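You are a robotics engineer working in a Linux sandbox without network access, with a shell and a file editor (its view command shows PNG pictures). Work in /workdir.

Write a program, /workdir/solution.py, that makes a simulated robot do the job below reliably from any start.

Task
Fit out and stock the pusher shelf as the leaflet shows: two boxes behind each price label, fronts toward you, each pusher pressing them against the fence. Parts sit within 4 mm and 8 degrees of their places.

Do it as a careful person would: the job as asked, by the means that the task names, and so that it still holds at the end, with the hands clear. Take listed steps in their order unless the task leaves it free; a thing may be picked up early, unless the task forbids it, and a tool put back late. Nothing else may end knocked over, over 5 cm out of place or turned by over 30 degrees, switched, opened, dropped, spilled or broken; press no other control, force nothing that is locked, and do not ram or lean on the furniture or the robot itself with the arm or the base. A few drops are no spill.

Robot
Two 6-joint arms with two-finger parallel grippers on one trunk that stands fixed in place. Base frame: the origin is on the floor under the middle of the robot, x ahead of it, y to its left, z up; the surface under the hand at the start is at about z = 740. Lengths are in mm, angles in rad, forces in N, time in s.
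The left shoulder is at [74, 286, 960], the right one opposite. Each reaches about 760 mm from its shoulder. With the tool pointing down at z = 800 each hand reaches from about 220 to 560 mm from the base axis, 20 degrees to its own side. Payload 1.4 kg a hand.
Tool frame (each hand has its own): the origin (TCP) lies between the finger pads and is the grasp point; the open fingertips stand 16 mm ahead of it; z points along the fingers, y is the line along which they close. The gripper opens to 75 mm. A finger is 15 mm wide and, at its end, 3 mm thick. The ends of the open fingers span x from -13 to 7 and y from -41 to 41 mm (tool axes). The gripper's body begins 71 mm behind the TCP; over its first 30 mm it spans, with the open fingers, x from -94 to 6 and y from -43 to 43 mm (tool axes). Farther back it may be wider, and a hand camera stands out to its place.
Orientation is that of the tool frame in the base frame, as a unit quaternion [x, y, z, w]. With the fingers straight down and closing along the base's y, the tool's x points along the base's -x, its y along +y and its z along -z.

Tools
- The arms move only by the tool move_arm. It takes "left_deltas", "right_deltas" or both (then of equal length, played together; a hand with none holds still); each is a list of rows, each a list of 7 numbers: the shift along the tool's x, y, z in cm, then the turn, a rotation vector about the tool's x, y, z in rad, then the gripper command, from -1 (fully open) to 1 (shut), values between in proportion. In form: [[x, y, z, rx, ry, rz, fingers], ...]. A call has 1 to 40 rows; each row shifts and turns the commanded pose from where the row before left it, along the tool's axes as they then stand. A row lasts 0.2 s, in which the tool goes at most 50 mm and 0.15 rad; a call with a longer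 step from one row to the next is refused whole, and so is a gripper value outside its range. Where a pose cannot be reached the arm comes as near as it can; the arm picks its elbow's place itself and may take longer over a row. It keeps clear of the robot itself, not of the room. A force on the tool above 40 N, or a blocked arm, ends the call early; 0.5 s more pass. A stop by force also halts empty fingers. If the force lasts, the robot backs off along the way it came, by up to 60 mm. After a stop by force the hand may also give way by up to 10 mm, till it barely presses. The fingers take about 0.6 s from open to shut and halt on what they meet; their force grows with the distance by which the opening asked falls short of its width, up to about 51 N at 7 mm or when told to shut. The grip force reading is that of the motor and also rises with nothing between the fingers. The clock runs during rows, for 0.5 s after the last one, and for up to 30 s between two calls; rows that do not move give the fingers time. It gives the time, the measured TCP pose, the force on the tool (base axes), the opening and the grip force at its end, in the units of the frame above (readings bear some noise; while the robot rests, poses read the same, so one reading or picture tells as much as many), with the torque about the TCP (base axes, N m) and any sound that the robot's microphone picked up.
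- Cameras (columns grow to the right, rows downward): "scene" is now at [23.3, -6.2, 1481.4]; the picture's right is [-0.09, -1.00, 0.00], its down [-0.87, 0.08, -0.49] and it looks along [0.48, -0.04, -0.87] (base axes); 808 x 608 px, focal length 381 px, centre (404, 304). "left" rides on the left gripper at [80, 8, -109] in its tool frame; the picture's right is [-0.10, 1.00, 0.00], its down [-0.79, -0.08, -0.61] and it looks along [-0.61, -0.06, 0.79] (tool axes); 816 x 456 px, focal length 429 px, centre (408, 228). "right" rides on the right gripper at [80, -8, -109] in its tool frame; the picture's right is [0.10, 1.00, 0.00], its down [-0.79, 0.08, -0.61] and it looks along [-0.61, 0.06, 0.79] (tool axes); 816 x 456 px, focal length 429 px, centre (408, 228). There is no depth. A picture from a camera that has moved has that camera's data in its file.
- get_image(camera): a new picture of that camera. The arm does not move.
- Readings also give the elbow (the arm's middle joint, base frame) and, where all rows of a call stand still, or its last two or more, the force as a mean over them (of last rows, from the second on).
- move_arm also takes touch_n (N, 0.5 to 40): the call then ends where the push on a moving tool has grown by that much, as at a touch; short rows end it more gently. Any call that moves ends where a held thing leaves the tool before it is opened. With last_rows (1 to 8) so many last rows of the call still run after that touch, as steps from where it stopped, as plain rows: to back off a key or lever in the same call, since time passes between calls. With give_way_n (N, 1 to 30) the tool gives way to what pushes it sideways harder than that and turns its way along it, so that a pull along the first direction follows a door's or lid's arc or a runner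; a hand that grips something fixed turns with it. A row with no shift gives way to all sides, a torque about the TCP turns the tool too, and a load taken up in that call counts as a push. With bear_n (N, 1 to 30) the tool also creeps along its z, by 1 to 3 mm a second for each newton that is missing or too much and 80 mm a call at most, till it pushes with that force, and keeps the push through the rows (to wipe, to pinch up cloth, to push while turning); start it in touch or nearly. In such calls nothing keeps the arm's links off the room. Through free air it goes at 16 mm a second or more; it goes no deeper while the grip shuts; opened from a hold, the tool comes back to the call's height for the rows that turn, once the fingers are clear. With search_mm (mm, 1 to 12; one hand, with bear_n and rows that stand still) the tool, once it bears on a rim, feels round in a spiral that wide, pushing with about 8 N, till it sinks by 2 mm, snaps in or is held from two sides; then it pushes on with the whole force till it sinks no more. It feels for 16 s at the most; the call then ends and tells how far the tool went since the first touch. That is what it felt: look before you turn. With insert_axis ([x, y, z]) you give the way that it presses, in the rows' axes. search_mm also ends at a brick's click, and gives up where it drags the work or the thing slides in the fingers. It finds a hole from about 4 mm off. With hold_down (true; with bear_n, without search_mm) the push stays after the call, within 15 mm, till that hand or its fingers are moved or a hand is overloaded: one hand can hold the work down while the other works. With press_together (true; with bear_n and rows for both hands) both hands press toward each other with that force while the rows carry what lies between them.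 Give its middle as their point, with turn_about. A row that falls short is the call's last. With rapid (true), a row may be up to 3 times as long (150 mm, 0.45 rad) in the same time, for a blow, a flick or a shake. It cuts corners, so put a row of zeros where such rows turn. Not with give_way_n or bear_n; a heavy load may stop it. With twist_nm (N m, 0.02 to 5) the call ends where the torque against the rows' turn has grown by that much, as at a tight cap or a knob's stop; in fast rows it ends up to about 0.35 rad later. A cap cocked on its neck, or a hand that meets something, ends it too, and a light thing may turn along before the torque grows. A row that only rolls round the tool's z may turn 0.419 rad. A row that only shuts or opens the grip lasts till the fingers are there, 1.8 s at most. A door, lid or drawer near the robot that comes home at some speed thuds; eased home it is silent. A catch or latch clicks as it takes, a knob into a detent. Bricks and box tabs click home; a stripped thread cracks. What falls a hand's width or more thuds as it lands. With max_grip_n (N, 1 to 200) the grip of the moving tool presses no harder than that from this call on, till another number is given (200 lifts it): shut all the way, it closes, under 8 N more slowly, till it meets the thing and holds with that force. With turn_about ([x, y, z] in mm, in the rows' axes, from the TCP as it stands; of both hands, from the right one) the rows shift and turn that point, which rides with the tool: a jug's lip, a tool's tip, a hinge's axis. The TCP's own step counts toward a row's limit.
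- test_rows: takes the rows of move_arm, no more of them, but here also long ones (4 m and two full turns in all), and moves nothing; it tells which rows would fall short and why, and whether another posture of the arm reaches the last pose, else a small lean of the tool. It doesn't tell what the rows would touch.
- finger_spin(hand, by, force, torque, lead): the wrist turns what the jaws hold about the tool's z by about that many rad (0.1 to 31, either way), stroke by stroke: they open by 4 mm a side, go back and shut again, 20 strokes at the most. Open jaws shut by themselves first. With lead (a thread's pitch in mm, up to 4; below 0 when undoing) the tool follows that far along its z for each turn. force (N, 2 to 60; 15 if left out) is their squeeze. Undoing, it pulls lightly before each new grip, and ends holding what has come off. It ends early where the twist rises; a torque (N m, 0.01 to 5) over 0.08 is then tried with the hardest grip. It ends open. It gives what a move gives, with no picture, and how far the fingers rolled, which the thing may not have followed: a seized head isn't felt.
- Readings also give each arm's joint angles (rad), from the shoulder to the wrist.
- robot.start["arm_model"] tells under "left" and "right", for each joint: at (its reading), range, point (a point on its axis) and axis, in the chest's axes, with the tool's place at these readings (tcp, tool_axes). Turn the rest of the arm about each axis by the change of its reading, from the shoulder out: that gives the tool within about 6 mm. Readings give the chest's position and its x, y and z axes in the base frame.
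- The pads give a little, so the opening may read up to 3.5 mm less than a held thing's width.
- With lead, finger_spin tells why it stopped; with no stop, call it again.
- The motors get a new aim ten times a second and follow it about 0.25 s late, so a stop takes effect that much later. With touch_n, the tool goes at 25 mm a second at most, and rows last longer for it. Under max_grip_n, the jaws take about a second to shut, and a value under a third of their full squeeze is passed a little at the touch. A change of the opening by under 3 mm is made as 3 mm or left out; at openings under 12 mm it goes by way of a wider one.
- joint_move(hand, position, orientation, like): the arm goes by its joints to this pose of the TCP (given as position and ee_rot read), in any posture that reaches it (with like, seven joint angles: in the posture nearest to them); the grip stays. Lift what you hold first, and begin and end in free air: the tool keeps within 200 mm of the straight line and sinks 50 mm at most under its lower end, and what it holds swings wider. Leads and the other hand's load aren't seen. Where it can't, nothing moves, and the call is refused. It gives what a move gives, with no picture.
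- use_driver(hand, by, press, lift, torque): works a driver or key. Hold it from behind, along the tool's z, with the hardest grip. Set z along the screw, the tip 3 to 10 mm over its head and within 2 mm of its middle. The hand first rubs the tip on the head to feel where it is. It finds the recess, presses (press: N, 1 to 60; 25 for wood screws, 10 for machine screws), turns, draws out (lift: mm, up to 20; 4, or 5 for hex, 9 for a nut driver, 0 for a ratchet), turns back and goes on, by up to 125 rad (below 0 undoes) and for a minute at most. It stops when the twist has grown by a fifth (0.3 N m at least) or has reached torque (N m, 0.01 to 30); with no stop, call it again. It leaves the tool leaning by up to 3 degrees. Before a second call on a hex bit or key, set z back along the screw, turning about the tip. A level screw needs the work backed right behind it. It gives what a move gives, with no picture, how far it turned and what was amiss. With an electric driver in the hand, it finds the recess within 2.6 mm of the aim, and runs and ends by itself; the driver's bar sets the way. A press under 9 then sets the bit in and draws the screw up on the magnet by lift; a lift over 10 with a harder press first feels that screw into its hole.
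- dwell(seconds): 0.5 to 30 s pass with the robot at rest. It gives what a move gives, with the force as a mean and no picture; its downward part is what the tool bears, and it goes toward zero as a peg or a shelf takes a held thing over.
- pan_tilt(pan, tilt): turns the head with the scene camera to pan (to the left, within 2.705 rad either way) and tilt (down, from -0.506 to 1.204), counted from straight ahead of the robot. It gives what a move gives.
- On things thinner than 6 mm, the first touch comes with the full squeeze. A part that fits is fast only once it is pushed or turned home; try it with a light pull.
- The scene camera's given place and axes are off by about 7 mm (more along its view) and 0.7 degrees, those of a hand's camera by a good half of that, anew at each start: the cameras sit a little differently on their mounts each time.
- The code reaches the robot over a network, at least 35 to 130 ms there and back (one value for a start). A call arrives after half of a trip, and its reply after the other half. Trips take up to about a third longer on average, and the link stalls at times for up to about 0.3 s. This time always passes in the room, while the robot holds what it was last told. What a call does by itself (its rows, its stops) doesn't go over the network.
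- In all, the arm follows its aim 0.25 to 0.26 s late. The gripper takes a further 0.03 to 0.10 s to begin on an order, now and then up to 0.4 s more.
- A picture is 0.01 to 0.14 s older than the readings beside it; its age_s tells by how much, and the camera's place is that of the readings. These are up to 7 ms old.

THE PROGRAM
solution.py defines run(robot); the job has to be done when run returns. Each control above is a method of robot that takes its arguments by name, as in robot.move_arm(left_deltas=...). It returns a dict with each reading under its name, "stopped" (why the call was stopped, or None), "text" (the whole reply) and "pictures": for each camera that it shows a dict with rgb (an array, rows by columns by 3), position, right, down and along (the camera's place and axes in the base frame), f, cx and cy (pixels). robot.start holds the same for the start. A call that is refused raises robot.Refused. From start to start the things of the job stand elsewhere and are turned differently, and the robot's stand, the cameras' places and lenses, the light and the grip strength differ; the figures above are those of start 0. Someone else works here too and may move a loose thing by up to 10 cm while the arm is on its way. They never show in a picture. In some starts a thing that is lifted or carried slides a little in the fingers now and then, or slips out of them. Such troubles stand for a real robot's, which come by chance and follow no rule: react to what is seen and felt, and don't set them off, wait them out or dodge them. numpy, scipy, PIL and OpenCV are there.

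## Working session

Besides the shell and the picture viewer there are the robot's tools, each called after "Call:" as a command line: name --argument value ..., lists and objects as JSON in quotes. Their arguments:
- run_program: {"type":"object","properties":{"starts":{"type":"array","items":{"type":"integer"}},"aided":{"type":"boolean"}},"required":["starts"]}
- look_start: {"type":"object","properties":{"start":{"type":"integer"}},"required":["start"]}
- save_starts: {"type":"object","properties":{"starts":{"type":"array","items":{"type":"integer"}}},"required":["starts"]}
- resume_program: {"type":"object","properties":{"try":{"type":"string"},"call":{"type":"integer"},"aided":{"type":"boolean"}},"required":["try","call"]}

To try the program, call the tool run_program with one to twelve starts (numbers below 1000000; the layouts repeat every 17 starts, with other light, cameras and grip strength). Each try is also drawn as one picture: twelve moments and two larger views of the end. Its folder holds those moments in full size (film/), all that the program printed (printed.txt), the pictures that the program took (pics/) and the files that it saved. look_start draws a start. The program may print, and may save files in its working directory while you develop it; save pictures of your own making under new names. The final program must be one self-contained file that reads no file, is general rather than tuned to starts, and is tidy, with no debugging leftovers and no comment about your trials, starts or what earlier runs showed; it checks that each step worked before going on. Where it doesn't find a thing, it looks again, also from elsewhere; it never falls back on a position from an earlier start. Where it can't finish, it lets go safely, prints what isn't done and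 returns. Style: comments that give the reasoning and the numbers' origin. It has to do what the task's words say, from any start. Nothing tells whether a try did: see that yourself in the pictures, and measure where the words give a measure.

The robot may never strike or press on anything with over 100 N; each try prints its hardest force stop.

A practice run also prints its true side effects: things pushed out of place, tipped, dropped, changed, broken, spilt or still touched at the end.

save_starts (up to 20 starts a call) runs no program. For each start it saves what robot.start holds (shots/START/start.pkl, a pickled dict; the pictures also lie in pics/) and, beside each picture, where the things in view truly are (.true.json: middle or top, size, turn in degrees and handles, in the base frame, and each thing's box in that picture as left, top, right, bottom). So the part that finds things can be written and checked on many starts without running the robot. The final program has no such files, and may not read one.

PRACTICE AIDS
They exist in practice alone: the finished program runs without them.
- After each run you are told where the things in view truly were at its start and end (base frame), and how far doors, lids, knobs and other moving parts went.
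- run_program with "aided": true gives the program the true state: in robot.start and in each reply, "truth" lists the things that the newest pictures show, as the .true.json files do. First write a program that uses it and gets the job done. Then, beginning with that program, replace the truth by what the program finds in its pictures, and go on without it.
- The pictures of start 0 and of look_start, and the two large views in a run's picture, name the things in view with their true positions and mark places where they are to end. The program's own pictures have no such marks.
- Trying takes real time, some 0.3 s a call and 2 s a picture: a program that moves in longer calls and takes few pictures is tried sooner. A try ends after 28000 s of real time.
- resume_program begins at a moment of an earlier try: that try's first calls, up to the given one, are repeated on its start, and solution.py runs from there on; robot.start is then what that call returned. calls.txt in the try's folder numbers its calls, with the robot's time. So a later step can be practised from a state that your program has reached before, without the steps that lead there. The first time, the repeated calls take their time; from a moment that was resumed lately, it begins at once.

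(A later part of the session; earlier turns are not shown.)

```bash
cd /workdir; cat src/e_planning.py
```

```text
# ------------------------------------------------------------------ room to move

TIGHT, ROOMY, WIDE = 1, 6, 14                   # clearances: the least, the wanted, and in travel


def skin(solids, gap=7):
    """Points along the edges of eight-cornered solids, and more thinly over their faces."""
    points = []
    for corners in solids:
        cube = corners.reshape(2, 2, 2, 3)
        counts = [int(np.linalg.norm(np.diff(cube, axis=k), axis=-1).max() / gap) + 1 for k in range(3)]
        index = np.indices(np.add(counts, 1)).reshape(3, -1).T
        outer = ((index == 0) | (index == counts)).sum(1)
        share = (index / counts)[(outer > 1) | ((outer == 1) & ((index % 3 == 0).sum(1) > 1))]
        weights = np.stack([1 - share, share], -1)
        points.append(np.einsum("ni,nj,nk,ijkc->nc", *weights.swapaxes(0, 1), cube))
    return np.vstack(points)


@functools.cache
def hand_points(opening):
    return skin(hand_solids(opening))


@functools.cache
def own_points(kind):
    return skin([block(*zip(s.min(0), s.max(0))) for s in SHAPES[kind].solids])


def solids_of(things):
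    return [put(t.T, s) for t in things for s in t.shape.solids]


class Relief:
    """Heights of solids that stand on the table, grown by a clearance. What is clear of them
    can also rise straight up."""

    CORNER, CELLS = np.array([-100, -850]), np.array([1100, 1700])      # a cell is 1 mm wide

    def __init__(self, solids):
        height = np.full(self.CELLS, TABLE, np.float32)
        for corners in solids:
            cells = self.cells(corners)
            low, high = cells.min(0), cells.max(0) + 1
            inside = cv2.fillConvexPoly(np.zeros(high - low, np.uint8),
                                        cv2.convexHull((cells - low)[:, ::-1].astype(np.int32)), 1) > 0
            faces = ConvexHull(corners).equations
            faces = faces[faces[:, 2] > 0.3]
            xy = self.CORNER + low + np.argwhere(inside)
            top = (-(xy @ faces[:, :2].T + faces[:, 3]) / faces[:, 2]).min(1)
            patch = height[low[0]:high[0], low[1]:high[1]]
            patch[inside] = np.maximum(patch[inside], top)
        self.heights = {c: cv2.dilate(height, np.ones((2 * c + 1,) * 2)) for c in (TIGHT, ROOMY, WIDE)}

    def cells(self, points):
        return (points[..., :2] - self.CORNER + 0.5).astype(int).clip(0, self.CELLS - 1)

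    def gap(self, T, points, clearance=TIGHT):
        """For each pose, how high the lowest of its points stays above the relief."""
        P = put_all(T, points)
        at = self.cells(P)
        return (P[..., 2] - self.heights[clearance][at[..., 0], at[..., 1]]).min(-1)


# The robot's own stand: its plate, the post of the head and the feet of the arms.
STAND = [block((-80, 160), (-425, 425), (TABLE, 895)), block((-80, 0), (-45, 45), (TABLE, 1500))]
STAND += [block((0, 125), (300 * s - 60, 300 * s + 60), (TABLE, 1000)) for s in (-1, 1)]


def detours(arm, q):
    """Postures above q by which a move can leave it or come to it."""
    T = links(arm.side, q)[3]
    out = T[:3, 3] * [1, 1, 0] - [60, 300 * arm.side, 0]
    out /= np.linalg.norm(out)
    found = [q]
    for up in (40, 90, 160):
        for back in (0, 15, 35, 60, 100, -40):
            raised = solve_joints(arm.side, pose(np.array([0, 0, up]) - back * out) @ T)
            if joint_room(raised) > 0.03:
                found.append(raised)
                break
    return found + [q - [0, angle, 0, 0, 0, 0] for angle in (0.2, 0.45)]


def outside(ground, points):
    """How far points lie outside the part of the table that is known to be there."""
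    rim = ConvexHull(ground).equations
    return (points[..., :2] @ rim[:, :2].T + rim[:, 2]).max(-1)


def course(arm, a, b):
    """Closely spaced postures from a to b. Going evenly in the joints stays within their ranges,
    but takes a held thing round in a bow and tilts it, so that goes straight where it can."""
    shares = np.linspace(0, 1, int(np.abs(b - a).sum() / 0.03) + 2)
    even = a + (b - a) * shares[:, None]
    if not arm.held:
        return even
    T = links(arm.side, even)[3] @ arm.grip
    ends, yaws = T[[0, -1]], np.unwrap(yaw_of(T))[[0, -1]]
    leans = turn(2, -yaws) @ pose(R=ends[:, :3, :3])
    line = np.c_[1 - shares, shares] @ np.c_[ends[:, :3, 3], yaws]
    T = pose(line[:, :3]) @ turn(2, line[:, 3]) @ np.array([blend(*leans, share) for share in shares])
    straight = solve_joints(arm.side, T @ inv(arm.grip))
    possible = joint_room(straight).min() > min(joint_room(even).min() - 0.01, 0.03)
    return straight if possible and np.abs(np.diff(straight, axis=0)).max() < 0.1 else even


def route(arm, goal, points, relief, ground):
    """Courses that take the points of hand and load to the goal posture, or None. Only near its
    two ends may the way come closer to things than the wide clearance. If it can be done, a held
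    thing stays upright and above the table: should it slip out, it then lands there on its foot."""
    ends = np.array([arm.true_links(q)[3] for q in (arm.q, goal)])
    # Where the hand now is, it may well seem to touch what it has just left; it must not get deeper.
    least = min(relief.gap(ends[0], points) - 1, 0)

    def clear(a, b):
        T = arm.true_links(course(arm, a, b))[3]
        far = np.minimum(*(np.abs((T - end)[:, :2]).dot([150, 150, 150, 1]).max(1) for end in ends)) > 25
        return ((relief.gap(T, points) > (least if a is arm.q else 0)).all()
                and (relief.gap(T[far], points, WIDE) > (30 if arm.held else WIDE)).all())

    def cost(way):
        length = np.linalg.norm(np.diff(way, axis=0), axis=1).sum()
        if not arm.held:
            return length
        T = arm.true_links(np.vstack([course(arm, a, b) for a, b in zip(way, way[1:])]))[3] @ arm.grip
        return length + max(outside(ground, T[:, :3, 3]).max(), 0) / 10 + 30 * (1 - T[:, 2, 2].min())

    starts = [q for q in detours(arm, arm.q) if clear(arm.q, q)]
    goals = [q for q in detours(arm, goal) if clear(q, goal)]
    ways = []
    for a, b in itertools.product(starts, goals):
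        # Half way it may pass higher, or farther from the stand, where a long thing has room to turn.
        half = (a + b) / 2
        outward = solve_joints(arm.side, shift(x=100) @ links(arm.side, half)[3])
        ways += [[a, *middle, b] for middle in ([], [half - [0, 0.3, 0, 0, 0, 0]], [outward])]
    for way in sorted(ways, key=lambda way: cost([arm.q, *way, goal])):
        if joint_room(np.array(way)).min() > -0.02 and all(map(clear, way, way[1:])):
            return [course(arm, a, b) for a, b in zip([arm.q] + way, way + [goal]) if a is not b]
    return None


def looks_at(arm, target, distances):
    """Reachable tool poses whose camera has the target in the part of its picture that the
    fingers leave free."""
    ray = arm.mount[:3, :3] @ [0, -0.27, 0.96]
    T = np.array([pose(target) @ turn(2, yaw * DEG) @ turn(1, -tilt * DEG) @ turn(0, roll * DEG) @ DOWN
                  @ pose(-arm.mount[:3, 3] - distance * ray)
                  for yaw in range(-180, 180, 20) for tilt in (-20, 0, 15, 30)
                  for roll in (-30, -15, 0, 15, 30) for distance in distances])
    return T[arm.room(T) > 0.1]


# ------------------------------------------------------------------ choosing grips

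# Ways to pinch: quarter turns from closing across the thickness, the width between the pads,
# offsets along the thing, and the height of the TCP. Fence and strip are taken high, so that the
# fingertips stay above the shelf's walls and the fingers' thick part above the dividers.
# A soap box swings in the fingers unless it is held over its middle. A fallen fence is taken by its
# foot, which stands 4 mm proud of its plate.
PINCHES = {
    "divider": [(0, 2.9, (0, 25, 50), 49)],
    "fence": [(0, 3.6, range(0, 100, 10), 44)],
    "strip": [(0, 10.8, range(0, 100, 15), 30)],
    "fallen strip": [(0, 30, (30, 45, 60), 18.5)],
    "fallen fence": [(0, 12, (15, 30, 45, 60), 25.5)],
    "rose": [(0, 42, (0,), 66)],
    "tea": [(0, 42, (0,), 66)],
    "plaster": [(0, 40, (0, 12), 74), (1, 66, (0,), 76)],
}
PICK_PLAY = (26, 14, 5)                         # by how much the fingers open beyond the width
RISE = 45                                       # lifts the fingertips clear of any of these things
RELAY_COST = 6                                  # of setting a thing down on the way, as against awkward grips
CROSSING_COST = 4.5                             # of reaching over the middle lane, whose boxes hide the shelf
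TIP = 15                                        # from the TCP to the fingertips

# A fallen box is too wide for the fingers, but a fingertip that presses on the edge above its foot
# and draws outward levers it up. Pressed more than 9 mm from the edge, it slides instead. The way of
# the tip, inward and up from that edge: above, 12 N deep for the soft arm, outward, and away.
TIPPING = [(7, 8), (7, -28), (-35, -30), (-60, -20)]


class Grip:
    """The tool's pose in a thing's axes as it takes hold (`take`) and once the thing lies flat
    between the pads (`T`). The two differ for a slanted pinch, which lengthens the reach: it has
    one pad over a top edge and the other fingertip against a face."""

    def __init__(self, kind, quarters, width, offset, height, tilt, slant=0):
        top = SHAPES[kind].high[2]
        self.width, self.tilt, self.slant, self.depth = width, tilt, slant, top - height + TIP - 0.55 * abs(slant)
        self.edge = turn(2, quarters * np.pi / 2) @ shift(offset, np.sign(slant) * width / 2, top)
        self.take, self.T, self.span = self.pose_at(slant), self.pose_at(0), self.span_at(slant)
        self.release = max(width + (8 if width > 20 else 4), 13)     # the gripper skips narrower ones
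        self.cost = (offset / (12 if kind in LANES else 45)) ** 2 + (tilt / 30) ** 2 + abs(slant) / 4 + quarters % 2

    def span_at(self, slant):
        return (self.width + self.depth * np.sin(np.abs(slant) * DEG)) / np.cos(slant * DEG)

    def pose_at(self, slant):
        between = shift(0, -np.sign(self.slant) * self.span_at(slant) / 2, TIP - self.depth)
        return self.edge @ turn(0, slant * DEG) @ between @ turn(1, -self.tilt * DEG) @ DOWN

    def fits(self, opening):
        """Whether the shut fingers have got the thing. The pads give by up to 3.5 mm."""
        return max(self.width - 3.5, 1) < opening < self.span + 2.5

    def held_at(self, opening):
        """The tool's pose on the thing; the opening tells how much of a slant is left."""
        slants = np.linspace(0, self.slant, 36)
        return self.pose_at(slants[np.abs(self.span_at(slants) - opening).argmin()])


@functools.cache
def grips_for(kind, awkward=False):
    """Awkward grips, slanted or off the middle, only serve to bring a box to a better place."""
    slants, shares = ((0, 10, 15, 20, 25, 30, 35, 40), (0.35, 0.7)) if awkward else ((0,), ())

    def both_ways(values):
        return sorted({s * v for v in values for s in (-1, 1)})

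    return [Grip(kind, quarters + half, width, offset, height, tilt, slant)
            for quarters, width, offsets, height in PINCHES[kind] for half in (0, 2)
            for offset in both_ways([*offsets, *np.multiply(shares, SHAPES[kind].high[quarters])])
            for tilt in (-30, -25, -20, -10, 0, 10, 20, 30, 40, 50) for slant in both_ways(slants)]


def hover(arm, T, rise, astride=False):
    """Tool poses above T, and the lean (degrees) that they need to stay in reach, or inf.
    Fingers that are astride a thing have to come and go in the plane of their pads."""
    leans = np.array([0, 6, 12, 18])
    T = T[..., None, :, :]
    up = [0, 0, 1] - astride * T[..., :3, 1] * T[..., 2:3, 1]
    up *= rise / np.linalg.norm(up, axis=-1, keepdims=True)
    above = pose(T[..., :3, 3] + up, (turn(1, -leans * DEG) @ T)[..., :3, :3])
    reached = arm.room(above) > 0.05
    first = reached.argmax(-1)
    return (np.take_along_axis(above, first[..., None, None, None], -3)[..., 0, :, :],
            np.where(reached.any(-1), leans[first], np.inf))


class Stop:
    """A pose T at which a thing is left; the hand comes to it from `rise` above and `beyond`
    farther from the robot. A box is slid on from there to the first of the `ends` that the hand
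    can get to. `side` tells which arm should serve it."""

    def __init__(self, T, rise=RISE, beyond=0, cost=0.0, exact=False, ends=None, side=0, crossing=CROSSING_COST):
        self.T, self.rise, self.beyond, self.exact, self.ends = T, rise, beyond, exact, ends
        self.costs = {name: cost + (crossing if side == -SIDE[name] else 0) for name in SIDE}


def reach_costs(arm, poses, holds, rise, exact=False, astride=False):
    """Cost of each tool pose on a thing (columns) at each pose of it (rows); inf where out of reach."""
    T = poses[:, None] @ np.array(holds)
    room = arm.room(T)
    cost = np.full(room.shape, np.inf)
    ok = room > 0.06
    cost[ok] = 0.15 / room[ok] + hover(arm, T[ok], rise, astride)[1] * (1000 if exact else 0.15)
    return np.where(cost < 100, cost, np.inf)


class Planner:
    """Finds how to bring one thing to a goal among the others, by way of the table if it has to
    change hands or be turned further than a wrist can."""

    def __init__(self, arms, thing, others, ground):
        self.arms, self.thing, self.ground = arms, thing, ground
        self.others, self.itself = Relief(others), Relief(solids_of([thing]))

    def access(self, arm, T, rise, opening, astride=False):
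        """Cost of the closeness to other things on the way down to T; inf if the hand touches."""
        above = hover(arm, T, rise, astride)[0]
        way, points = np.array([blend(T, above, k) for k in (0, 0.3, 0.6, 1)]), hand_points(round(opening))
        if self.others.gap(way, points).min() < 2:
            return np.inf
        return 2 * (self.others.gap(way, points, ROOMY).min() < 10)

    def opening(self, arm, grip):
        """The widest opening with which the hand gets astride the thing and nothing else, and its cost."""
        T = self.thing.T @ grip.take
        for k, play in enumerate(PICK_PLAY):
            opening = min(grip.span + play, 75)
            # The widest is worth having only if it leaves a few mm to other things too.
            shutting = [hand_points(round(width)) for width in np.arange(grip.span + 3, opening + 9 * (k == 0), 5)]
            if self.itself.gap(T, hand_points(round(opening))) > 2 and all(self.others.gap(T, p) > 0 for p in shutting):
                cost = self.access(arm, T, RISE, opening, True) + k ** 4
                if cost < np.inf:
                    return opening, cost
        return 0, np.inf

    def leaving(self, arm, grip, stop):
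        """Cost of letting go at a stop."""
        if self.itself.gap(self.thing.T @ grip.T, hand_points(60)) < 2:
            return np.inf
        return self.access(arm, stop.T @ grip.T, stop.rise, grip.release)

    def ways(self, grips, stops=None):
        """The cheapest (cost, arm, grip, stop) to let go at one of the stops; without stops, to
        take the thing where it is."""
        found, holds = [], [g.T if stops else g.take for g in grips]
        places = stops or [Stop(self.thing.T)]
        for arm in self.arms:
            costs = np.vstack([reach_costs(arm, s.T[None], holds, s.rise, s.exact, not stops) + s.costs[arm.name]
                               for s in places])
            costs += [g.cost + arm.mishaps[g] for g in grips]
            done = set()
            for k in np.argsort(costs, None)[:np.isfinite(costs).sum()]:
                stop, grip = places[k // len(grips)], grips[k % len(grips)]
                if grip not in done and len(done) < 200:
                    extra = self.leaving(arm, grip, stop) if stops else self.opening(arm, grip)[1]
                    if extra < np.inf:
                        found.append((costs.flat[k] + extra, arm, grip, stop))
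                        done.add(grip)
        return sorted(found, key=lambda way: way[0])

    def spots(self):
        """Free poses on the part of the table that is known to be there."""
        low, high = self.ground.min(0), self.ground.max(0)
        T = standing(*np.mgrid[low[0]:high[0]:22, low[1]:high[1]:40, 0:2 * np.pi:np.pi / 8].reshape(3, -1))
        shape = self.thing.shape
        foot = block(*zip(shape.low[:2], shape.high[:2]), [0])
        T = T[outside(self.ground, put_all(T, foot)).max(1) < 0]
        base = skin([block(*zip(shape.low[:2] - 8, shape.high[:2] + 8), (0, 1))])
        return T[in_parts(lambda part: self.others.gap(part, base, ROOMY), T) > -1]

    def resting_place(self, arm, hold, wish):
        """A stop on the table near the wished pose for the thing as it is held, or None."""
        spots = np.vstack([wish[None], self.spots()])
        costs = reach_costs(arm, spots, [hold], RISE)[:, 0] + np.abs(spots - wish)[:, :2].dot([1, 1, 0, 0.02]).sum(1)
        for k in np.argsort(costs)[:min(np.isfinite(costs).sum(), 500)]:
            if self.access(arm, spots[k] @ hold, RISE, arm.release) < np.inf:
                return Stop(spots[k])
        return None

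    def first_leg(self, goals, limit):
        """The cost of getting to one of the goals, and the hand, grip and stop of the first carry
        toward it, or None. No way by the table is sought that would cost more than the limit."""
        grips = grips_for(self.thing.kind)
        takes, gives = self.ways(grips), self.ways(grips, goals)
        if not takes and self.thing.kind in LANES:
            takes = self.ways(grips_for(self.thing.kind, awkward=True))
        direct = [(a[0] + b[0], *b[1:]) for a in takes for b in gives if a[1:3] == b[1:3]]
        best = min(direct, key=lambda way: way[0], default=None)
        limit = min(limit, best[0]) if best else limit
        if takes and gives and limit > takes[0][0] + gives[0][0] + RELAY_COST:
            return self.relay(takes, gives, limit) or best
        return best

    def relay(self, takes, gives, limit):
        """The cost, hand and grip among `takes`, and the spot on the table, that best lead on to `gives`."""
        spots = self.spots()
        legs = [np.hstack([reach_costs(way[1], spots, [way[2].T], RISE) + way[0] for way in ways[:60]])
                for ways in (takes, gives)]
        # Clearance is dear to work out, so it is added only for the pair that looks best so far.
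        checked = [np.zeros(leg.shape, bool) for leg in legs]
        for _ in range(1500):
            total = legs[0].min(1) + legs[1].min(1) + RELAY_COST
            if not len(total) or total.min() >= limit:
                break
            at = total.argmin()
            pair = [leg[at].argmin() for leg in legs]
            if all(c[at, k] for c, k in zip(checked, pair)):
                return total[at], *takes[pair[0]][1:3], Stop(spots[at])
            for leg, c, k, ways in zip(legs, checked, pair, (takes, gives)):
                if not c[at, k]:
                    _, arm, grip, _ = ways[k]
                    leg[at, k] += self.access(arm, spots[at] @ grip.T, RISE, min(grip.width + PICK_PLAY[0], 75))
                    c[at, k] = True
        return None

    def shove(self, distance, overrun, fixed, depth):
        """The hand and the two tool poses between which its shut fingers move a pusher by this
        distance along its track, or None. The fingertips reach `depth` down its plate. The soft arm
        has to be sent beyond the mark, and springs on by up to `overrun` when the pusher gives.
        `fixed` is the relief without the boxes that go along with the pusher."""
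        lean, aside, roll = np.mgrid[0:51:7, -60:61:15, -105:106:35].reshape(3, -1) * DEG
        tip = self.thing.T @ shift(z=self.thing.shape.high[2] - depth)
        T = tip @ turn(1, -lean) @ turn(0, aside) @ turn(2, roll) @ DOWN @ shift(z=-TIP)
        points, backs, sign = hand_points(0), np.arange(6, 44, 2), np.sign(distance)
        clear = np.array([self.itself.gap(shift(-sign * b) @ T, points, ROOMY) > 0 for b in backs])
        free = clear & [self.others.gap(shift(-sign * b) @ T, points) > 1 for b in backs]
        back = backs[free.argmax(0)]
        starts = shift(-sign * back) @ T
        ends = shift(distance + sign * (ROOMY - backs[clear.argmax(0)])) @ T
        # The farther back the tips have to stay, the more of a ramp the finger is to the plate's edge.
        costs = np.where(free.any(0), back / 4 + 2 * (lean ** 2 + aside ** 2), np.inf)
        found = []
        for arm in self.arms:
            reach = costs + np.maximum(*(reach_costs(arm, poses, [pose()], 35)[:, 0]
                                         for poses in (starts, shift(overrun) @ ends)))
            for k in np.argsort(reach)[:min(np.isfinite(reach).sum(), 150)]:
                way = np.array([blend(starts[k], ends[k], share) for share in np.linspace(0, 1, 12)])
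                if self.others.gap(way, points, ROOMY).min() > 4:
                    found.append((reach[k], arm, starts[k], ends[k]))
                    break
                if fixed.gap(way, points).min() > 1:
                    touching = (self.others.gap(way, points) < 1).sum()
                    found.append((reach[k] + 5 + touching, arm, starts[k], ends[k]))
        return min(found, key=lambda way: way[0])[1:] if found else None

    def stroke(self, T, path, yaws):
        """The hand, and its poses in the axes of a fallen thing at T, that take the tip of the shut
        fingers along a path, or None. They turn their thin side toward the yaw, and lean that way."""
        angles = itertools.product(yaws, range(0, 41, 10), range(-45, 46, 15), (0, 180))
        yaw, lean, aside, roll = np.transpose(list(angles)) * DEG
        hands = turn(2, yaw) @ turn(0, lean) @ turn(1, aside) @ turn(2, roll) @ DOWN @ shift(z=-TIP)
        ways = pose(path) @ hands[:, None]
        costs = np.array([reach_costs(arm, (T @ ways).reshape(-1, 4, 4), [pose()], RISE).reshape(len(ways), -1).max(1)
                          for arm in self.arms]) + ((lean / DEG - 25) / 15) ** 2 + (aside / DEG / 30) ** 2
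        for k in np.argsort(costs, None)[:np.isfinite(costs).sum()]:
            if self.others.gap(T @ ways[k % len(ways)], hand_points(0), ROOMY).min() > 2:
                return self.arms[k // len(ways)], ways[k % len(ways)]
        return None

    def tipping(self, T):
        """The stroke that tips a box, which lies at T, back on its foot, or None."""
        shape = self.thing.shape
        upright = T @ shift(y=shape.low[1]) @ turn(0, np.pi / 2) @ shift(y=shape.high[1] + 5)
        if self.others.gap(upright, own_points(self.thing.kind)) < 0:
            return None
        return self.stroke(T, [(0, shape.low[1] + inward, shape.high[2] + up) for inward, up in TIPPING], [0])

    def dragging(self):
        """The stroke that drags a fallen thing by its middle to the nearest place where there is
        room to stand it up, or None. A fingertip holds better on it than it does on the table."""
        thing, top = self.thing, self.thing.shape.high[2]
        points = own_points(thing.kind)
        core = points - 4 * np.sign(points) * [1, 1, 0]         # it may be touching something
        for distance, angle in itertools.product(range(40, 260, 25), np.arange(16) * np.pi / 8):
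            along = np.array([np.cos(angle), np.sin(angle), 0])
            path = np.linspace(0, distance, 10)[:, None] * along
            T, ends = thing.T @ pose(path), thing.T @ pose([path[-1], path[-1] - 25 * along])    # it may lag
            if (outside(self.ground, T[-1, :3, 3]) < 0 and self.others.gap(T, core).min() > -1
                    and self.others.gap(ends, points, WIDE).min() > -1
                    and (thing.item not in LANES or all(map(self.tipping, ends)))
                    and (found := self.stroke(thing.T, path[::3] + [0, 0, top], (0, 90, 180, 270)))):
                # The soft arm presses with about 6 N when sent 16 mm too deep, and then trails by as much.
                arm, way = found
                return arm, pose([[0, 0, 8], [0, 0, -16], 16 * along - [0, 0, 16]]) @ way[[0, 0, -1]]
        return None


def meetings():
    """Where a hand may hold a fallen part out to the other: above the pushers, midway between the
    arms, and with its top edge raised half way toward the other hand. Both can reach all of these."""
    return [Stop(standing(340, 0, (90 + side * yaw) * DEG, 890) @ turn(0, np.pi / 4), 0, side=side, crossing=np.inf)
            for side in SIDE.values() for yaw in (30, 60, 90, 120)]


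def seat_goals(shelf, kind, y=0):
    """Where a part sits in the shelf. Dividers and the fence fit either way round. Each is brought
    down on the side of its seat that is away from the pushers, which stand only 3 mm from the fence."""
    x, yaws, beyond = {"divider": (POCKET_X, (0, 180), 8), "fence": (FENCE_X, (-90, 90), -14),
                       "strip": (RIB_X, (-90,), -5)}[kind]
    return [Stop(shelf.T @ standing(x, y, yaw * DEG, FLOOR), 30, beyond, exact=True) for yaw in yaws]


def lane_goals(shelf, kind, boxes):
    """Where a box may be lowered into its lane, behind the fence or the boxes that are there. At the
    end of the arm's reach it leans toward the robot, far less than the 24 degrees at which it would
    tip. It then ends farther back, in the way of the next box or of the finger that frees the pusher."""
    half, height = SHAPES[kind].high[1:]
    # The fingers pass above the fence, but need 14 mm between two boxes.
    front, barrier, slack = FENCE_FACE + 3, FLOOR + SHAPES["fence"].high[2] - DECK, 5
    for box in boxes:
        front, barrier, slack = put(inv(shelf.T) @ box.T, box.shape.corners)[:, 0].max() + 14, height, 10
    backs, leans = np.transpose(sorted((gap + barrier * np.sin(lean * DEG), lean)
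                                       for lean in (0, 4, 8, 12, 15) for gap in (0, 4, 9, 13, 17)))
    T = shelf.T @ shift(front + backs, LANES[kind], DECK) @ turn(1, -leans * DEG) @ standing(half, 0, -np.pi / 2, 0)
    costs, side = (backs / slack) ** 2 + leans / 6, {"rose": 1, "tea": 0, "plaster": -1}[kind]
    return [Stop(T[k], 64, 0, costs[k], True, T[:k + 1], side) for k in range(len(T))]
```

```bash
cd /workdir; cat src/d_arm.py; ls dev; cat dev/knockover.py dev/dropfence.py dev/untilfence.py dev/log.py dev/build.sh
```

```text
# ------------------------------------------------------------------ the arms

class Trouble(Exception):
    """A step went wrong in a way that a fresh look and another try may mend."""


def check(condition, trouble):
    if not condition:
        raise Trouble(trouble)


class Arm:
    """One arm, steered by its true poses. Its errors are learnt with a Kalman filter: the seat of
    its base (6 numbers), joint offsets (6), sag per torque (6) and the camera's seat (6)."""

    SAG = np.array([0, 0.06, 0.12, 1.0, 1.0, 0]) * DEG          # usual values, per N m
    SCATTER = spread(0.5, 0.15)                                 # what the model leaves unexplained
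    DRIFT = np.diag(np.r_[[0.4] * 3, np.zeros(6), [0.1 * DEG] * 3, np.zeros(12)] ** 2)   # with each swing

    def __init__(self, robot, name):
        self.robot, self.name, self.side = robot, name, SIDE[name]
        self.held, self.grip, self.likeness = None, None, None  # a thing, its pose in the tool, its looks
        self.gripped, self.release = 0.0, 0.0                   # the openings that hold it and let it go
        self.swung = False                                      # whether it hangs loosely in the fingers
        self.load = 0.0                                         # kg
        self.mishaps = collections.Counter()                    # per grip, so that retries vary
        self.strain = np.zeros(6)                               # by how much moves have fallen short
        self.forget()
        self.take(robot.start)
        self.fingers = -1.0
        self.mount = inv(self.read) @ View(robot.start["pictures"][name]).given

    def forget(self):
        """Start from the errors that the robot's description leads one to expect."""
        self.calibrated = False
        self.x = np.r_[np.zeros(12), self.SAG, np.zeros(6)]
        self.P = np.diag(np.r_[[12] * 3, [0.7 * DEG] * 3, np.array([1, 1, 1, 3, 3, 3]) * DEG,
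                               0.7 * self.SAG + 1e-5, 3, 3, 5, [0.3 * DEG] * 3] ** 2)

    def take(self, reply):
        """Note the readings. The joint angles tell the tool's turn more finely than ee_rot."""
        angles = np.delete(reply[self.name + "_joint angles"], 2)
        self.read = pose(reply[self.name + "_position"], links(self.side, angles)[3][:3, :3])
        self.q = solve_joints(self.side, self.read)
        self.opening = reply[self.name + "_gripper_width"]
        self.stopped = reply["stopped"]

    def base(self, x):
        seat = shift(60, 300 * self.side, 900)
        return seat @ twist(x[:6]) @ inv(seat)

    def joint_errors(self, q, x):
        return x[6:12] + x[12:18] * gravity_torques(self.side, q, self.load)

    def true_links(self, q, x=None):
        x = self.x if x is None else x
        return [self.base(x) @ T for T in links(self.side, q + self.joint_errors(q, x))]

    @property
    def T(self):
        """The tool's true pose."""
        return self.true_links(self.q)[3]

    @property
    def camera_seat(self):
        return self.mount @ twist(self.x[18:])

    def joints_for(self, T):
        """The readings at which the tool is truly at T."""
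        q = solve_joints(self.side, inv(self.base(self.x)) @ T)
        return q - self.joint_errors(q - self.x[6:12], self.x)

    def room(self, T):
        return joint_room(self.joints_for(T))

    def solids(self):
        """Rough hulls of the whole arm, for masking it in pictures."""
        *joints, tool = self.true_links(self.q)
        ball = block(*[(-48, 48)] * 3)
        balls = [put(T, ball) for T in joints + [tool @ shift(*-TCP)]]
        return ([np.vstack(balls[k:k + 2]) for k in range(3)]
                + [put(tool, s) for s in hand_solids(self.opening)])

    # ---- learning

    def place(self, view, doubt=0):
        """Give a hand picture the pose and covariance that follow from what is known of the arm."""
        def camera(x):
            return self.true_links(q, x)[3] @ self.mount @ twist(x[18:])

        q = solve_joints(self.side, view.given @ inv(self.mount))
        view.T, view.P = camera(self.x), self.P + doubt * self.DRIFT
        view.slopes = np.array([untwist(inv(view.T) @ camera(self.x + d)) for d in 1e-5 * np.eye(24)]).T * 1e5
        view.C = view.slopes @ view.P @ view.slopes.T + self.SCATTER
        view.expected = view.T, view.C

    def look(self):
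        view = View(self.robot.get_image(camera=self.name)["pictures"][self.name])
        self.place(view)
        tool = view.T @ inv(self.camera_seat)
        view.hidden = view.cover([put(tool, s) for s in hand_solids(self.opening)[:8]], 4)
        return view

    def learn(self, view):
        """Take over what a fit against the shelf has told about the camera's pose."""
        T0, C0 = view.expected
        gain = view.P @ view.slopes.T @ np.linalg.inv(C0)
        self.x = self.x + gain @ untwist(inv(T0) @ view.T)
        self.P = view.P - gain @ (C0 - view.C) @ gain.T

    def find_fingers(self):
        """Learn the camera's seat from the fingers' outline."""
        view = self.look()
        view.hidden[:] = False
        view.hidden[335:] = True                # below this row the slides join the outline
        # The fingers are the darkest thing in sight; clipping the rest removes its edges.
        view.T = self.camera_seat
        inside = view.cover(finger_solids(self.opening)) & ~view.hidden
        view.image = np.minimum(view.image, 1.7 * np.percentile(view.image[inside], 60))
        fingers = Thing("fingers", pose(), shape=Shape(finger_solids(self.opening)))
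        T0, view.C = view.T, self.P[18:, 18:].copy()
        C0 = view.C
        for widths in ((20, 14, 10, 7, 5, 3), (2, 1.2, 0.7)):
            # Wide rounds only bring the outline near; the covariance must not hold them back.
            view.C = C0 * (25 if widths[0] > 2 else 1)
            match = fit(view, [fingers], [fingers], widths, outline_only=True)[0][0]
        if match > 0.45:
            C = view.C + spread(0.2, 0.05)
            gain = self.P[:, 18:] @ np.linalg.inv(C0)
            self.x = self.x + gain @ untwist(inv(T0) @ view.T)
            self.P = self.P - gain @ (C0 - C) @ gain.T
        note("   fingers", match)

    def hold(self, thing, grip, release):
        """Note that the fingers hold a thing at this pose in the tool, and how it looks there."""
        self.held, self.grip, self.release, self.gripped, self.swung = thing, grip, release, self.opening, False
        self.likeness = Likeness(self.look(), self.camera_seat, thing.shape, grip, self.opening)
        note("   bias", "opening", self.opening)

    def check_grip(self, view):
        """Follow a slide of the held thing, if it is larger than the scatter of what is seen."""
        likeness, seen = self.likeness.follow(view)
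        corners = self.held.shape.corners
        moved = np.linalg.norm(put(seen, corners) - put(self.grip, corners), axis=1).max()
        note("   slide", tw(seen @ inv(self.likeness.grip))[[0, 2, 4]], moved, likeness)
        if likeness > 0.3 and moved > (1.5 if self.held.kind in LANES else 0.035 * corners.max()):
            self.grip = seen
        self.swung |= likeness < 0.3 or abs(self.turned()) > 12 * DEG
        self.held.T = self.T @ self.grip

    def turned(self):
        """The angle by which the held thing has turned between the pads."""
        return untwist(self.grip @ inv(self.likeness.grip))[4]

    def tool_for(self, T):
        """The tool's pose that leaves the held thing at T. One that hangs loosely turns back by
        itself as it is set down."""
        return T @ inv(turn(1, -self.turned() * self.swung) @ self.grip)

    # ---- moving

    def rows_through(self, readings, step):
        """Rows that lead from the first reading through the others, at most `step` mm each."""
        rows, (at, *readings) = [], readings
        for T in readings:
            v = untwist(inv(at) @ T)
            n = int(max(np.linalg.norm(v[:3]) / step, np.linalg.norm(v[3:]) / 0.14)) + 1
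            for k in range(n):
                along = twist(v * k / n)[:3, :3].T @ v[:3]
                rows.append([*(along / n / 10), *(v[3:] / n), self.fingers])
            at = T
        return rows

    def play(self, rows, **options):
        rows = [[float(number) for number in row] for row in rows]
        for k in range(0, len(rows), 40):
            self.take(self.robot.move_arm(**{self.name + "_deltas": rows[k:k + 40]}, **options))
            if thing := self.held:
                thing.T = self.T @ self.grip
                if self.opening < 0.5 * self.gripped:
                    self.held, self.load = None, 0.0
                    thing.T = standing(*thing.T[:2, 3], yaw_of(thing.T))
                    thing.home, thing.inspected = None, False
                    raise Trouble(f"the {thing.kind} has slipped out of the fingers")
            if self.stopped:
                break
        return self.stopped

    def still(self, count=1):
        return [[0, 0, 0, 0, 0, 0, self.fingers]] * count

    def move(self, *poses, step=30, **options):
        """Straight moves through true poses. Returns why it stopped early, or None."""
        q = self.joints_for(np.array(poses))
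        check(joint_room(q).min() > -0.02, "the way leads out of reach")
        readings = [self.read, *links(self.side, q)[3]]
        stopped = self.play(self.rows_through(readings, step), **options)
        self.strain = np.zeros(6) if stopped else self.strain + untwist(inv(self.read) @ readings[-1])
        return stopped

    def relax(self):
        """Take back what the moves since the last `settle` have fallen short by, so that the tool
        no longer presses on what stopped it."""
        self.play(self.rows_through([self.read, self.read @ twist(-self.strain)], 10))
        self.strain = np.zeros(6)

    def swing(self, *courses):
        """Move through series of postures; with a load more slowly. The arm trails its aim by a
        quarter of a second, so it waits two rows at each corner lest it cut it."""
        readings, most = [self.read], np.array([42, 0.125]) * (0.6 if self.held else 1)     # mm and rad a row
        self.P = self.P + self.DRIFT
        for postures in courses:
            T = links(self.side, postures)[3]
            steps = np.linalg.norm(np.reshape([untwist(d) for d in inv(T[:-1]) @ T[1:]], (-1, 2, 3)), axis=2)
            rows = np.r_[0, (steps / most).max(1).cumsum()]
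            marks = np.r_[np.linspace(0, rows[-1], int(rows[-1]) + 2)[1:], rows[-1], rows[-1]]
            readings += list(links(self.side, np.transpose([np.interp(marks, rows, q) for q in postures.T]))[3])
        return self.play(self.rows_through(readings[:-2], 49)) or self.rest()

    def rest(self):
        """Wait until the tool stands still: after a swing the joints may still be catching up."""
        for _ in range(6):
            before = self.read
            if self.play(self.still()) or np.abs(self.read - before).max() < 0.5:
                break
            note("   RESTING", np.abs(self.read - before).max())
        return self.stopped

    def miss(self, T):
        """How far the tool is from T: mm and degrees."""
        v = untwist(inv(self.T) @ T)
        return np.linalg.norm(v[:3]), np.linalg.norm(v[3:]) / DEG

    def settle(self, T, mm=0.7, degrees=0.3, tries=4):
        """Friction leaves the tool short of its command; add the rest until it is there."""
        for _ in range(tries):
            if np.all(np.less(self.miss(T), (mm, degrees))) or self.move(T):
                break
        self.strain = np.zeros(6)

    def open_to(self, width, **options):
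        self.fingers = float(np.clip(1 - width / 37.5, -1, 1))
        return self.play(self.still(2), **options)
aided.py
ba.py
ba1.py
ba2.py
ba3.py
ba4.py
ba5.py
ba6.py
bak.sh
base0.py
base1.py
build.sh
closed.py
collect.py
data.py
dbg.py
drop.py
dropfence.py
e1.py
e2.py
e3.py
e4.py
e5.py
ed.py
facedata.py
faces.pkl
faces.py
facetest.py
falseflat.py
far.py
feet.py
feet2.py
fencefind.py
findtest.py
flip.py
gives.py
gives2.py
goals.py
groove.py
groove2.py
groove3.py
heldtest.py
hovermiss.py
inhand0.py
ins.py
kin.py
knock.py
knockover.py
layouts.py
lib.py
lint.py
lock.py
lockmargin.py
log.py
lone.py
looks.py
lying.py
margin.py
mont.py
pecks.py
pics.sh
pinch.py
plan.py
plansim.py
ps.sh
range.sh
relcfg.py
relneg.py
relprobe.py
relprobe2.py
relprobe3.py
reltest.py
seat0.py
seated4.py
shove2.py
shove3.py
shoves.py
sidetest.py
slants.py
slides.sh
stance.py
stance2.py
stance3.py
untilback.py
untilfence.py
vis0.py
zoom.py

# ---- for a try resumed after the front row: knocks the front boxes on their backs, one after another
class Done(Exception): pass
_winit = World.__init__
def winit(self, finder):
    _winit(self, finder)
    def add(kind, T, home):
        t = Thing(kind, T); t.home = home; t.inspected = True; self.parts.append(t)
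    for k, y in enumerate(POCKET_YS): add("divider", seat_goals(self.shelf, "divider", y)[0].T, f"divider {k + 1}")
    add("fence", seat_goals(self.shelf, "fence")[0].T, "fence"); add("strip", seat_goals(self.shelf, "strip")[0].T, "price strip")
    for lane in LANES:
        self.pushers[lane].T = self.pusher_at(lane, PUSHER_LOCK)
        add(lane, self.shelf.T @ standing(7, LANES[lane], -np.pi / 2, DECK), f"front {lane} box")
World.__init__ = winit
def shelf(self):
    s = SPY.truth and [t for t in SPY.truth if KINDS.get(t["name"]) == "fence"][0]["centre"]
    best = None
    for dx in (-10, 0, 10):
        for dy in (-10, 0, 10):
            T = standing(s[0] + 20 + dx, s[1] + dy, 0); sh = Thing("shelf", T)
            rest = [Thing("pusher", T @ shift(PUSHER_X + PUSHER_LOCK, y)) for y in LANES.values()]
            rest += [Thing("divider", seat_goals(sh, "divider", y)[0].T) for y in POCKET_YS] + [Thing("strip", seat_goals(sh, "strip")[0].T)]
            rest += [Thing(l, T @ standing(7, y, -np.pi / 2, DECK)) for l, y in LANES.items()]
            solids = [put(inv(T) @ t.T, c) for t in [sh] + rest for c in t.shape.solids]
            whole = Thing("shelf", T, shape=Shape(solids))
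            m = locate(self.view, whole, [whole], 6, 3)[0]
            if not best or m > best[0]: best = m, whole.T
    return Thing("shelf", best[1])
Finder.shelf = shelf
TODO = [("rose", 1), ("plaster", 1)]
def state(job):
    job.park(job.arms); job.robot.get_image(camera="scene")
    f = [t for t in SPY.truth if KINDS.get(t["name"]) == "fence"][0]["centre"]
    return [(KINDS[t["name"]], round(t["centre"][0] - f[0] - 20), round(t["centre"][1] - f[1]), t["tilt"]) for t in SPY.truth if KINDS.get(t["name"]) in LANES and abs(t["centre"][1] - f[1]) < 150]
def knock(job, lane, over):
    box = job.world.boxes_in(lane)[0]; _, half, top = box.shape.high
    planner = Planner(job.arms, box, job.world.solids(without=box), job.world.ground)
    arm, way = planner.stroke(box.T, [(0, half - 7, top + 8), (0, half - 7, top - 14), (0, half + 25, top - 16), (0, half + 55, top - 28)] if over else [(0, -half - 14, top - 8), (0, 10, top - 8), (0, 36, top - 8)], [0])
    arm.open_to(0); job.go(arm, hover(arm, box.T @ way[0], RISE)[0]); job.sight(arm)
    job.creep(arm, box.T @ way[0]); job.glide(arm, *box.T @ way[1:], step=5); job.glide(arm, hover(arm, arm.T, RISE)[0])
    print("knocked", lane, state(job))
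_stages = Job.stages_left
COUNT = [0]
def stages_left(self):
    stages = _stages(self); COUNT[0] += 1
    if COUNT[0] > 7: print("given up", state(self)); raise Done
    if any(name.startswith("back") for name in stages[0]):
        if not TODO: print("fine", state(self)); raise Done
        lane, over = TODO.pop(0)
        return [{"knock " + lane: functools.partial(knock, self, lane, over)}]
    return stages
Job.stages_left = stages_left
_raise = Worker.rescue
def raise_box(self, box):
    _raise(self, box); print("raised", box.item, state(self))
Worker.rescue = raise_box
_run1 = run
def run(robot):
    robot.start["pictures"] = {n: robot.get_image(camera=n)["pictures"][n] for n in SIDE}
    with contextlib.suppress(Done): _run1(robot)
_stroke = Worker.stroke
def stroke(self, thing, plan):
    check(plan, "no plan")
    arm, way = plan; note("stroke", arm.name, show(way[0]))
    arm.open_to(0)
    self.go(arm, hover(arm, thing.T @ way[0], RISE)[0])
    check(self.sight(arm, thing).found[thing][0] > MATCHED, f"the {thing.item} is not where it was")
    self.glide(arm, thing.T @ way[0])
    arm.settle(thing.T @ way[0])
    S = self.world.shelf.T @ shift(0, LANES[thing.item], DECK)
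    last = arm.read
    for T in thing.T @ way[1:]:
        R = links(arm.side, arm.joints_for(T))[3]
        arm.play(arm.rows_through([last, R], 4)); last = R
        self.robot.get_image(camera=arm.name)
        f = SPY.frame @ S
        tr = [(round(t["centre"][0] - f[0, 3]), round(t["centre"][2] - 762), t["tilt"]) for t in SPY.truth if KINDS.get(t["name"]) == thing.item and abs(t["centre"][1] - f[1, 3]) < 30]
        note("   way", put(inv(S) @ T, np.array([0, 0, TIP])), put(inv(S) @ arm.T, np.array([0, 0, TIP])), tr, "pic", SPY.calls)
    self.glide(arm, hover(arm, arm.T, RISE)[0])
Worker.stroke = stroke

# ---- lets the fence go at a random moment of its carry, again and again
import random
DROPS = 5
def truth_of(job, item):
    job.park(job.arms); job.robot.get_image(camera="scene")
    S = SPY.frame @ job.world.shelf.T
    return [((np.array(t["centre"]) - S[:3, 3]).round().tolist(), t["yaw"], t["tilt"]) for t in SPY.truth or [] if KINDS.get(t["name"]) == item]

class Done(Exception): pass
_seat = Worker.seat_part
DROPPED = [0]
def seat_part(self, arm, stop):
    global DROPS
    if arm.held.kind == "fence":
        if DROPS == 0:
            print("fine"); self.put_back(arm); raise Done
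        DROPS -= 1
        x, z = random.choice([(random.uniform(-55, -14), random.uniform(30, 60)), (random.uniform(-16, -4), random.uniform(18, 32))])
        T = shift(x, random.uniform(-8, 8), z) @ stop.T @ turn(2, random.uniform(-2, 2) * DEG) @ turn(0, random.uniform(-3, 3) * DEG)
        if DROPS % 5 == 2: T = shift(-75, 0, 30) @ stop.T @ turn(0, random.choice((-30, 30)) * DEG)
        self.glide(arm, arm.tool_for(T))
        print("drop", SPY.calls, show(inv(self.world.shelf.T) @ T)[[0, 2]].round(), end=" ")
        held, arm.held = arm.held, None
        arm.open_to(16); arm.move(shift(z=40) @ arm.T); arm.held = held; DROPPED[0] = 1
        held.T = T
        try: arm.open_to(0); arm.play(arm.still(3))
        finally: held.T = standing(*T[:2, 3], yaw_of(T))
    return _seat(self, arm, stop)
Worker.seat_part = seat_part
_look = Job.look_round
def look_round(self):
    if DROPPED[0]: print("  ->", truth_of(self, "fence")); DROPPED[0] = 0
    _look(self)
Job.look_round = look_round
_stages = Job.stages_left
Job.stages_left = lambda self: [s for s in _stages(self) if "divider 1" not in s] if self.world else []
_attempt = Job.attempt
FAILS = [0]
def attempt(self, name, action):
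    ok = _attempt(self, name, action)
    FAILS[0] = FAILS[0] + 1 if not ok else 0 if name != "looking round" else FAILS[0]
    if DROPPED[0]: FAILS[0] = 0
    if FAILS[0] > 2 or (name == "looking round" and not ok) or SPY.calls > 900: print("given up", truth_of(self, "fence")); raise Done
    return ok
Job.attempt = attempt
_run2 = run
def run(robot):
    with contextlib.suppress(Done): _run2(robot)

class Done(Exception): pass
_stages = Job.stages_left
def stages_left(self):
    if self.filled("fence") or SPY.calls > 450: raise Done
    return _stages(self)
Job.stages_left = stages_left
_run2 = run
def run(robot):
    with contextlib.suppress(Done): _run2(robot)

# ---- logging for practice runs
LOG = open("log.txt", "w", buffering=1)
LOOKS = open("looks.pkl", "wb")
def note(*a):
    if a[0] == "   bias": SPY.bias_pic = SPY.pics
    if a[0] == "   found" and a[2] > 0.5: return
    print(f"[{SPY.calls} {SPY.clock:.0f}]", *[np.round(x, 2) if isinstance(x, (float, np.ndarray)) else x for x in a], file=LOG)

class Spy:
    """Counts calls and keeps the last truth."""
    def __init__(s, robot):
        s.robot, s.start, s.Refused = robot, robot.start, robot.Refused
        s.pics = s.bias_pic = 0
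        s.calls, s.clock, s.truth, s.frame = 0, 0, robot.start.get("truth"), None
    def __getattr__(s, name):
        def call(**k):
            r = getattr(s.robot, name)(**k)
            s.calls += 1; s.clock = r.get("clock", s.clock)
            if name == "get_image": s.truth = r.get("truth"); s.pics += 1
            said = [l for l in r["text"].split("\n") if l and not l.startswith(("left_", "right_", "chest", "head", "clock", "left joints", "right joints", "stops so far"))]
            if name != "get_image" and (said or r["stopped"]): note("   SAID", r["stopped"], said)
            return r
        return call

def true_of(thing, beyond=0):
    c = [t for t in SPY.truth or [] if KINDS.get(t["name"]) == thing.item]
    if not c: return None
    T = SPY.frame @ thing.T
    mid = put(T, (thing.shape.low + thing.shape.high) / 2)
    t = min(c, key=lambda t: np.linalg.norm(np.array(t["centre"]) - mid))
    yaw = t["yaw"] + (90 if thing.kind == "divider" else 0) - yaw_of(T) / DEG
    yaw = (yaw + 180) % 360 - 180 if thing.kind not in ("divider", "fence") and thing.inspected else (yaw + 90) % 180 - 90
    tilt = np.degrees(np.arccos(min(1, T[2, 2]))); d = (np.array(t['centre']) - mid) @ T[:3, :3]
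    if max(np.abs(d).max(), abs(yaw)) < beyond: return None
    return f"true-est {d.round(1)} dyaw {yaw:.1f} tilt {t['tilt']} (est {tilt:.0f})"

def keep(view, world, flip):
    Image.fromarray(overlay(view, world.things, k=1, flip=flip)).save(f"o{SPY.calls:04d}.jpg", quality=88)

_sight = Worker.sight
def sight(self, arm, wanted=None, reach=9):
    x0 = arm.T
    w = self.world; before = [(t.kind, t.T, t.home, t.inspected) for t in w.things]; state = {k: v for k, v in arm.__dict__.items() if k not in ("robot", "held", "mishaps", "likeness")}
    view = _sight(self, arm, wanted, reach)
    pickle.dump(dict(call=SPY.calls, pic=SPY.pics, before=before, after=[t.T for t in w.things], arm=state, T=view.T, C=view.C, truth=SPY.truth, frame=SPY.frame, reach=reach, bias_pic=SPY.bias_pic,
                     wanted=w.things.index(wanted) if wanted else None, held=w.things.index(arm.held) if arm.held else None), LOOKS); LOOKS.flush()
    t = wanted or arm.held
    note("  look", arm.name[0], " ".join(f"{k.kind[:2]}{m:.2f}/{c}" for k, (m, c) in view.found.items() if c > 15), "corr", tw(inv(x0) @ arm.T), true_of(t) if t else "", f"w={arm.opening}")
    keep(view, self.world, True)
    return view
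Worker.sight = sight

_survey = Job.survey
def survey(self):
    view = _survey(self)
    w = self.world
    if SPY.truth:
        if SPY.frame is None:
            # rigid map from my world frame to the true one, from the parts
            up = [t for t in w.parts if t.kind == t.item and t.kind != 'fence']; A = np.array([t.T[:2, 3] for t in up]); tr = true_things(SPY.truth)
            B = np.array([min((u for u in tr if u.kind == t.kind), key=lambda u: np.linalg.norm(u.T[:2, 3] - t.T[:2, 3])).T[:2, 3] for t in up])
            a, b = A - A.mean(0), B - B.mean(0); yaw = np.arctan2((a[:, 0] * b[:, 1] - a[:, 1] * b[:, 0]).sum(), (a * b).sum())
            S = shift(*B.mean(0)) @ turn(2, yaw) @ shift(*-A.mean(0)) @ w.shelf.T
            S = standing(round((S[0, 3] - 6) / 50) * 50 + 6, round(S[1, 3] / 50) * 50, 0)
            SPY.frame = S @ inv(w.shelf.T); note("shelf", show(w.shelf.T), show(S))
        for t in SPY.truth:
            if t.get("tilt", 0) > 3 and t["name"] != "leaflet": note("TILTED", t)
        for t in w.parts:
            s = true_of(t, 4)
            if s: note("  OFF", t.kind, t.home, s)
    note("survey: pushers", [round(w.travel(k), 1) for k in LANES], "missing", w.missing())
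    keep(view, w, False)
    return view
Job.survey = survey

_run = run
def run(robot):
    global SPY
    SPY = Spy(robot); t0 = time.time()
    try:
        _run(SPY)
    finally:
        print("real", round(time.time() - t0), "cpu", round(time.process_time()), "calls", SPY.calls)

_work_note = note
def dump(job, name):
    w = job.world
    d = dict(arms=[{k: v for k, v in a.__dict__.items() if k not in ("robot", "held", "mishaps", "likeness")} for a in job.arms],
             shelf=w.shelf.T, leaflet=w.leaflet.T, pushers={k: p.T for k, p in w.pushers.items()}, ground=w.ground,
             parts=[(t.kind, t.T, t.home, t.inspected) for t in w.parts], frame=SPY.frame)
    pickle.dump(d, open(name, "wb"))
_survey2 = Job.survey
def survey2(self):
    view = _survey2(self)
    dump(self, f"s{SPY.calls:04d}.pkl")
    return view
Job.survey = survey2

import faulthandler, resource
FAULT = open("fault.txt", "w"); faulthandler.enable(FAULT)
_survey3 = Job.survey
def survey3(self):
    note("   rss", resource.getrusage(resource.RUSAGE_SELF).ru_maxrss // 1024)
    return _survey3(self)
Job.survey = survey3
#!/bin/bash
# usage: build.sh [extra files]  -> solution.py ; always refreshes dev/lib.py
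cd /workdir
cat src/[a-z]_*.py > dev/lib.py
if [ -n "$1" ]; then cat dev/lib.py dev/dbg.py "$@" > solution.py; else grep -v '^ *note(' dev/lib.py > solution.py; fi
python3 -m py_compile solution.py && rm -rf __pycache__
```

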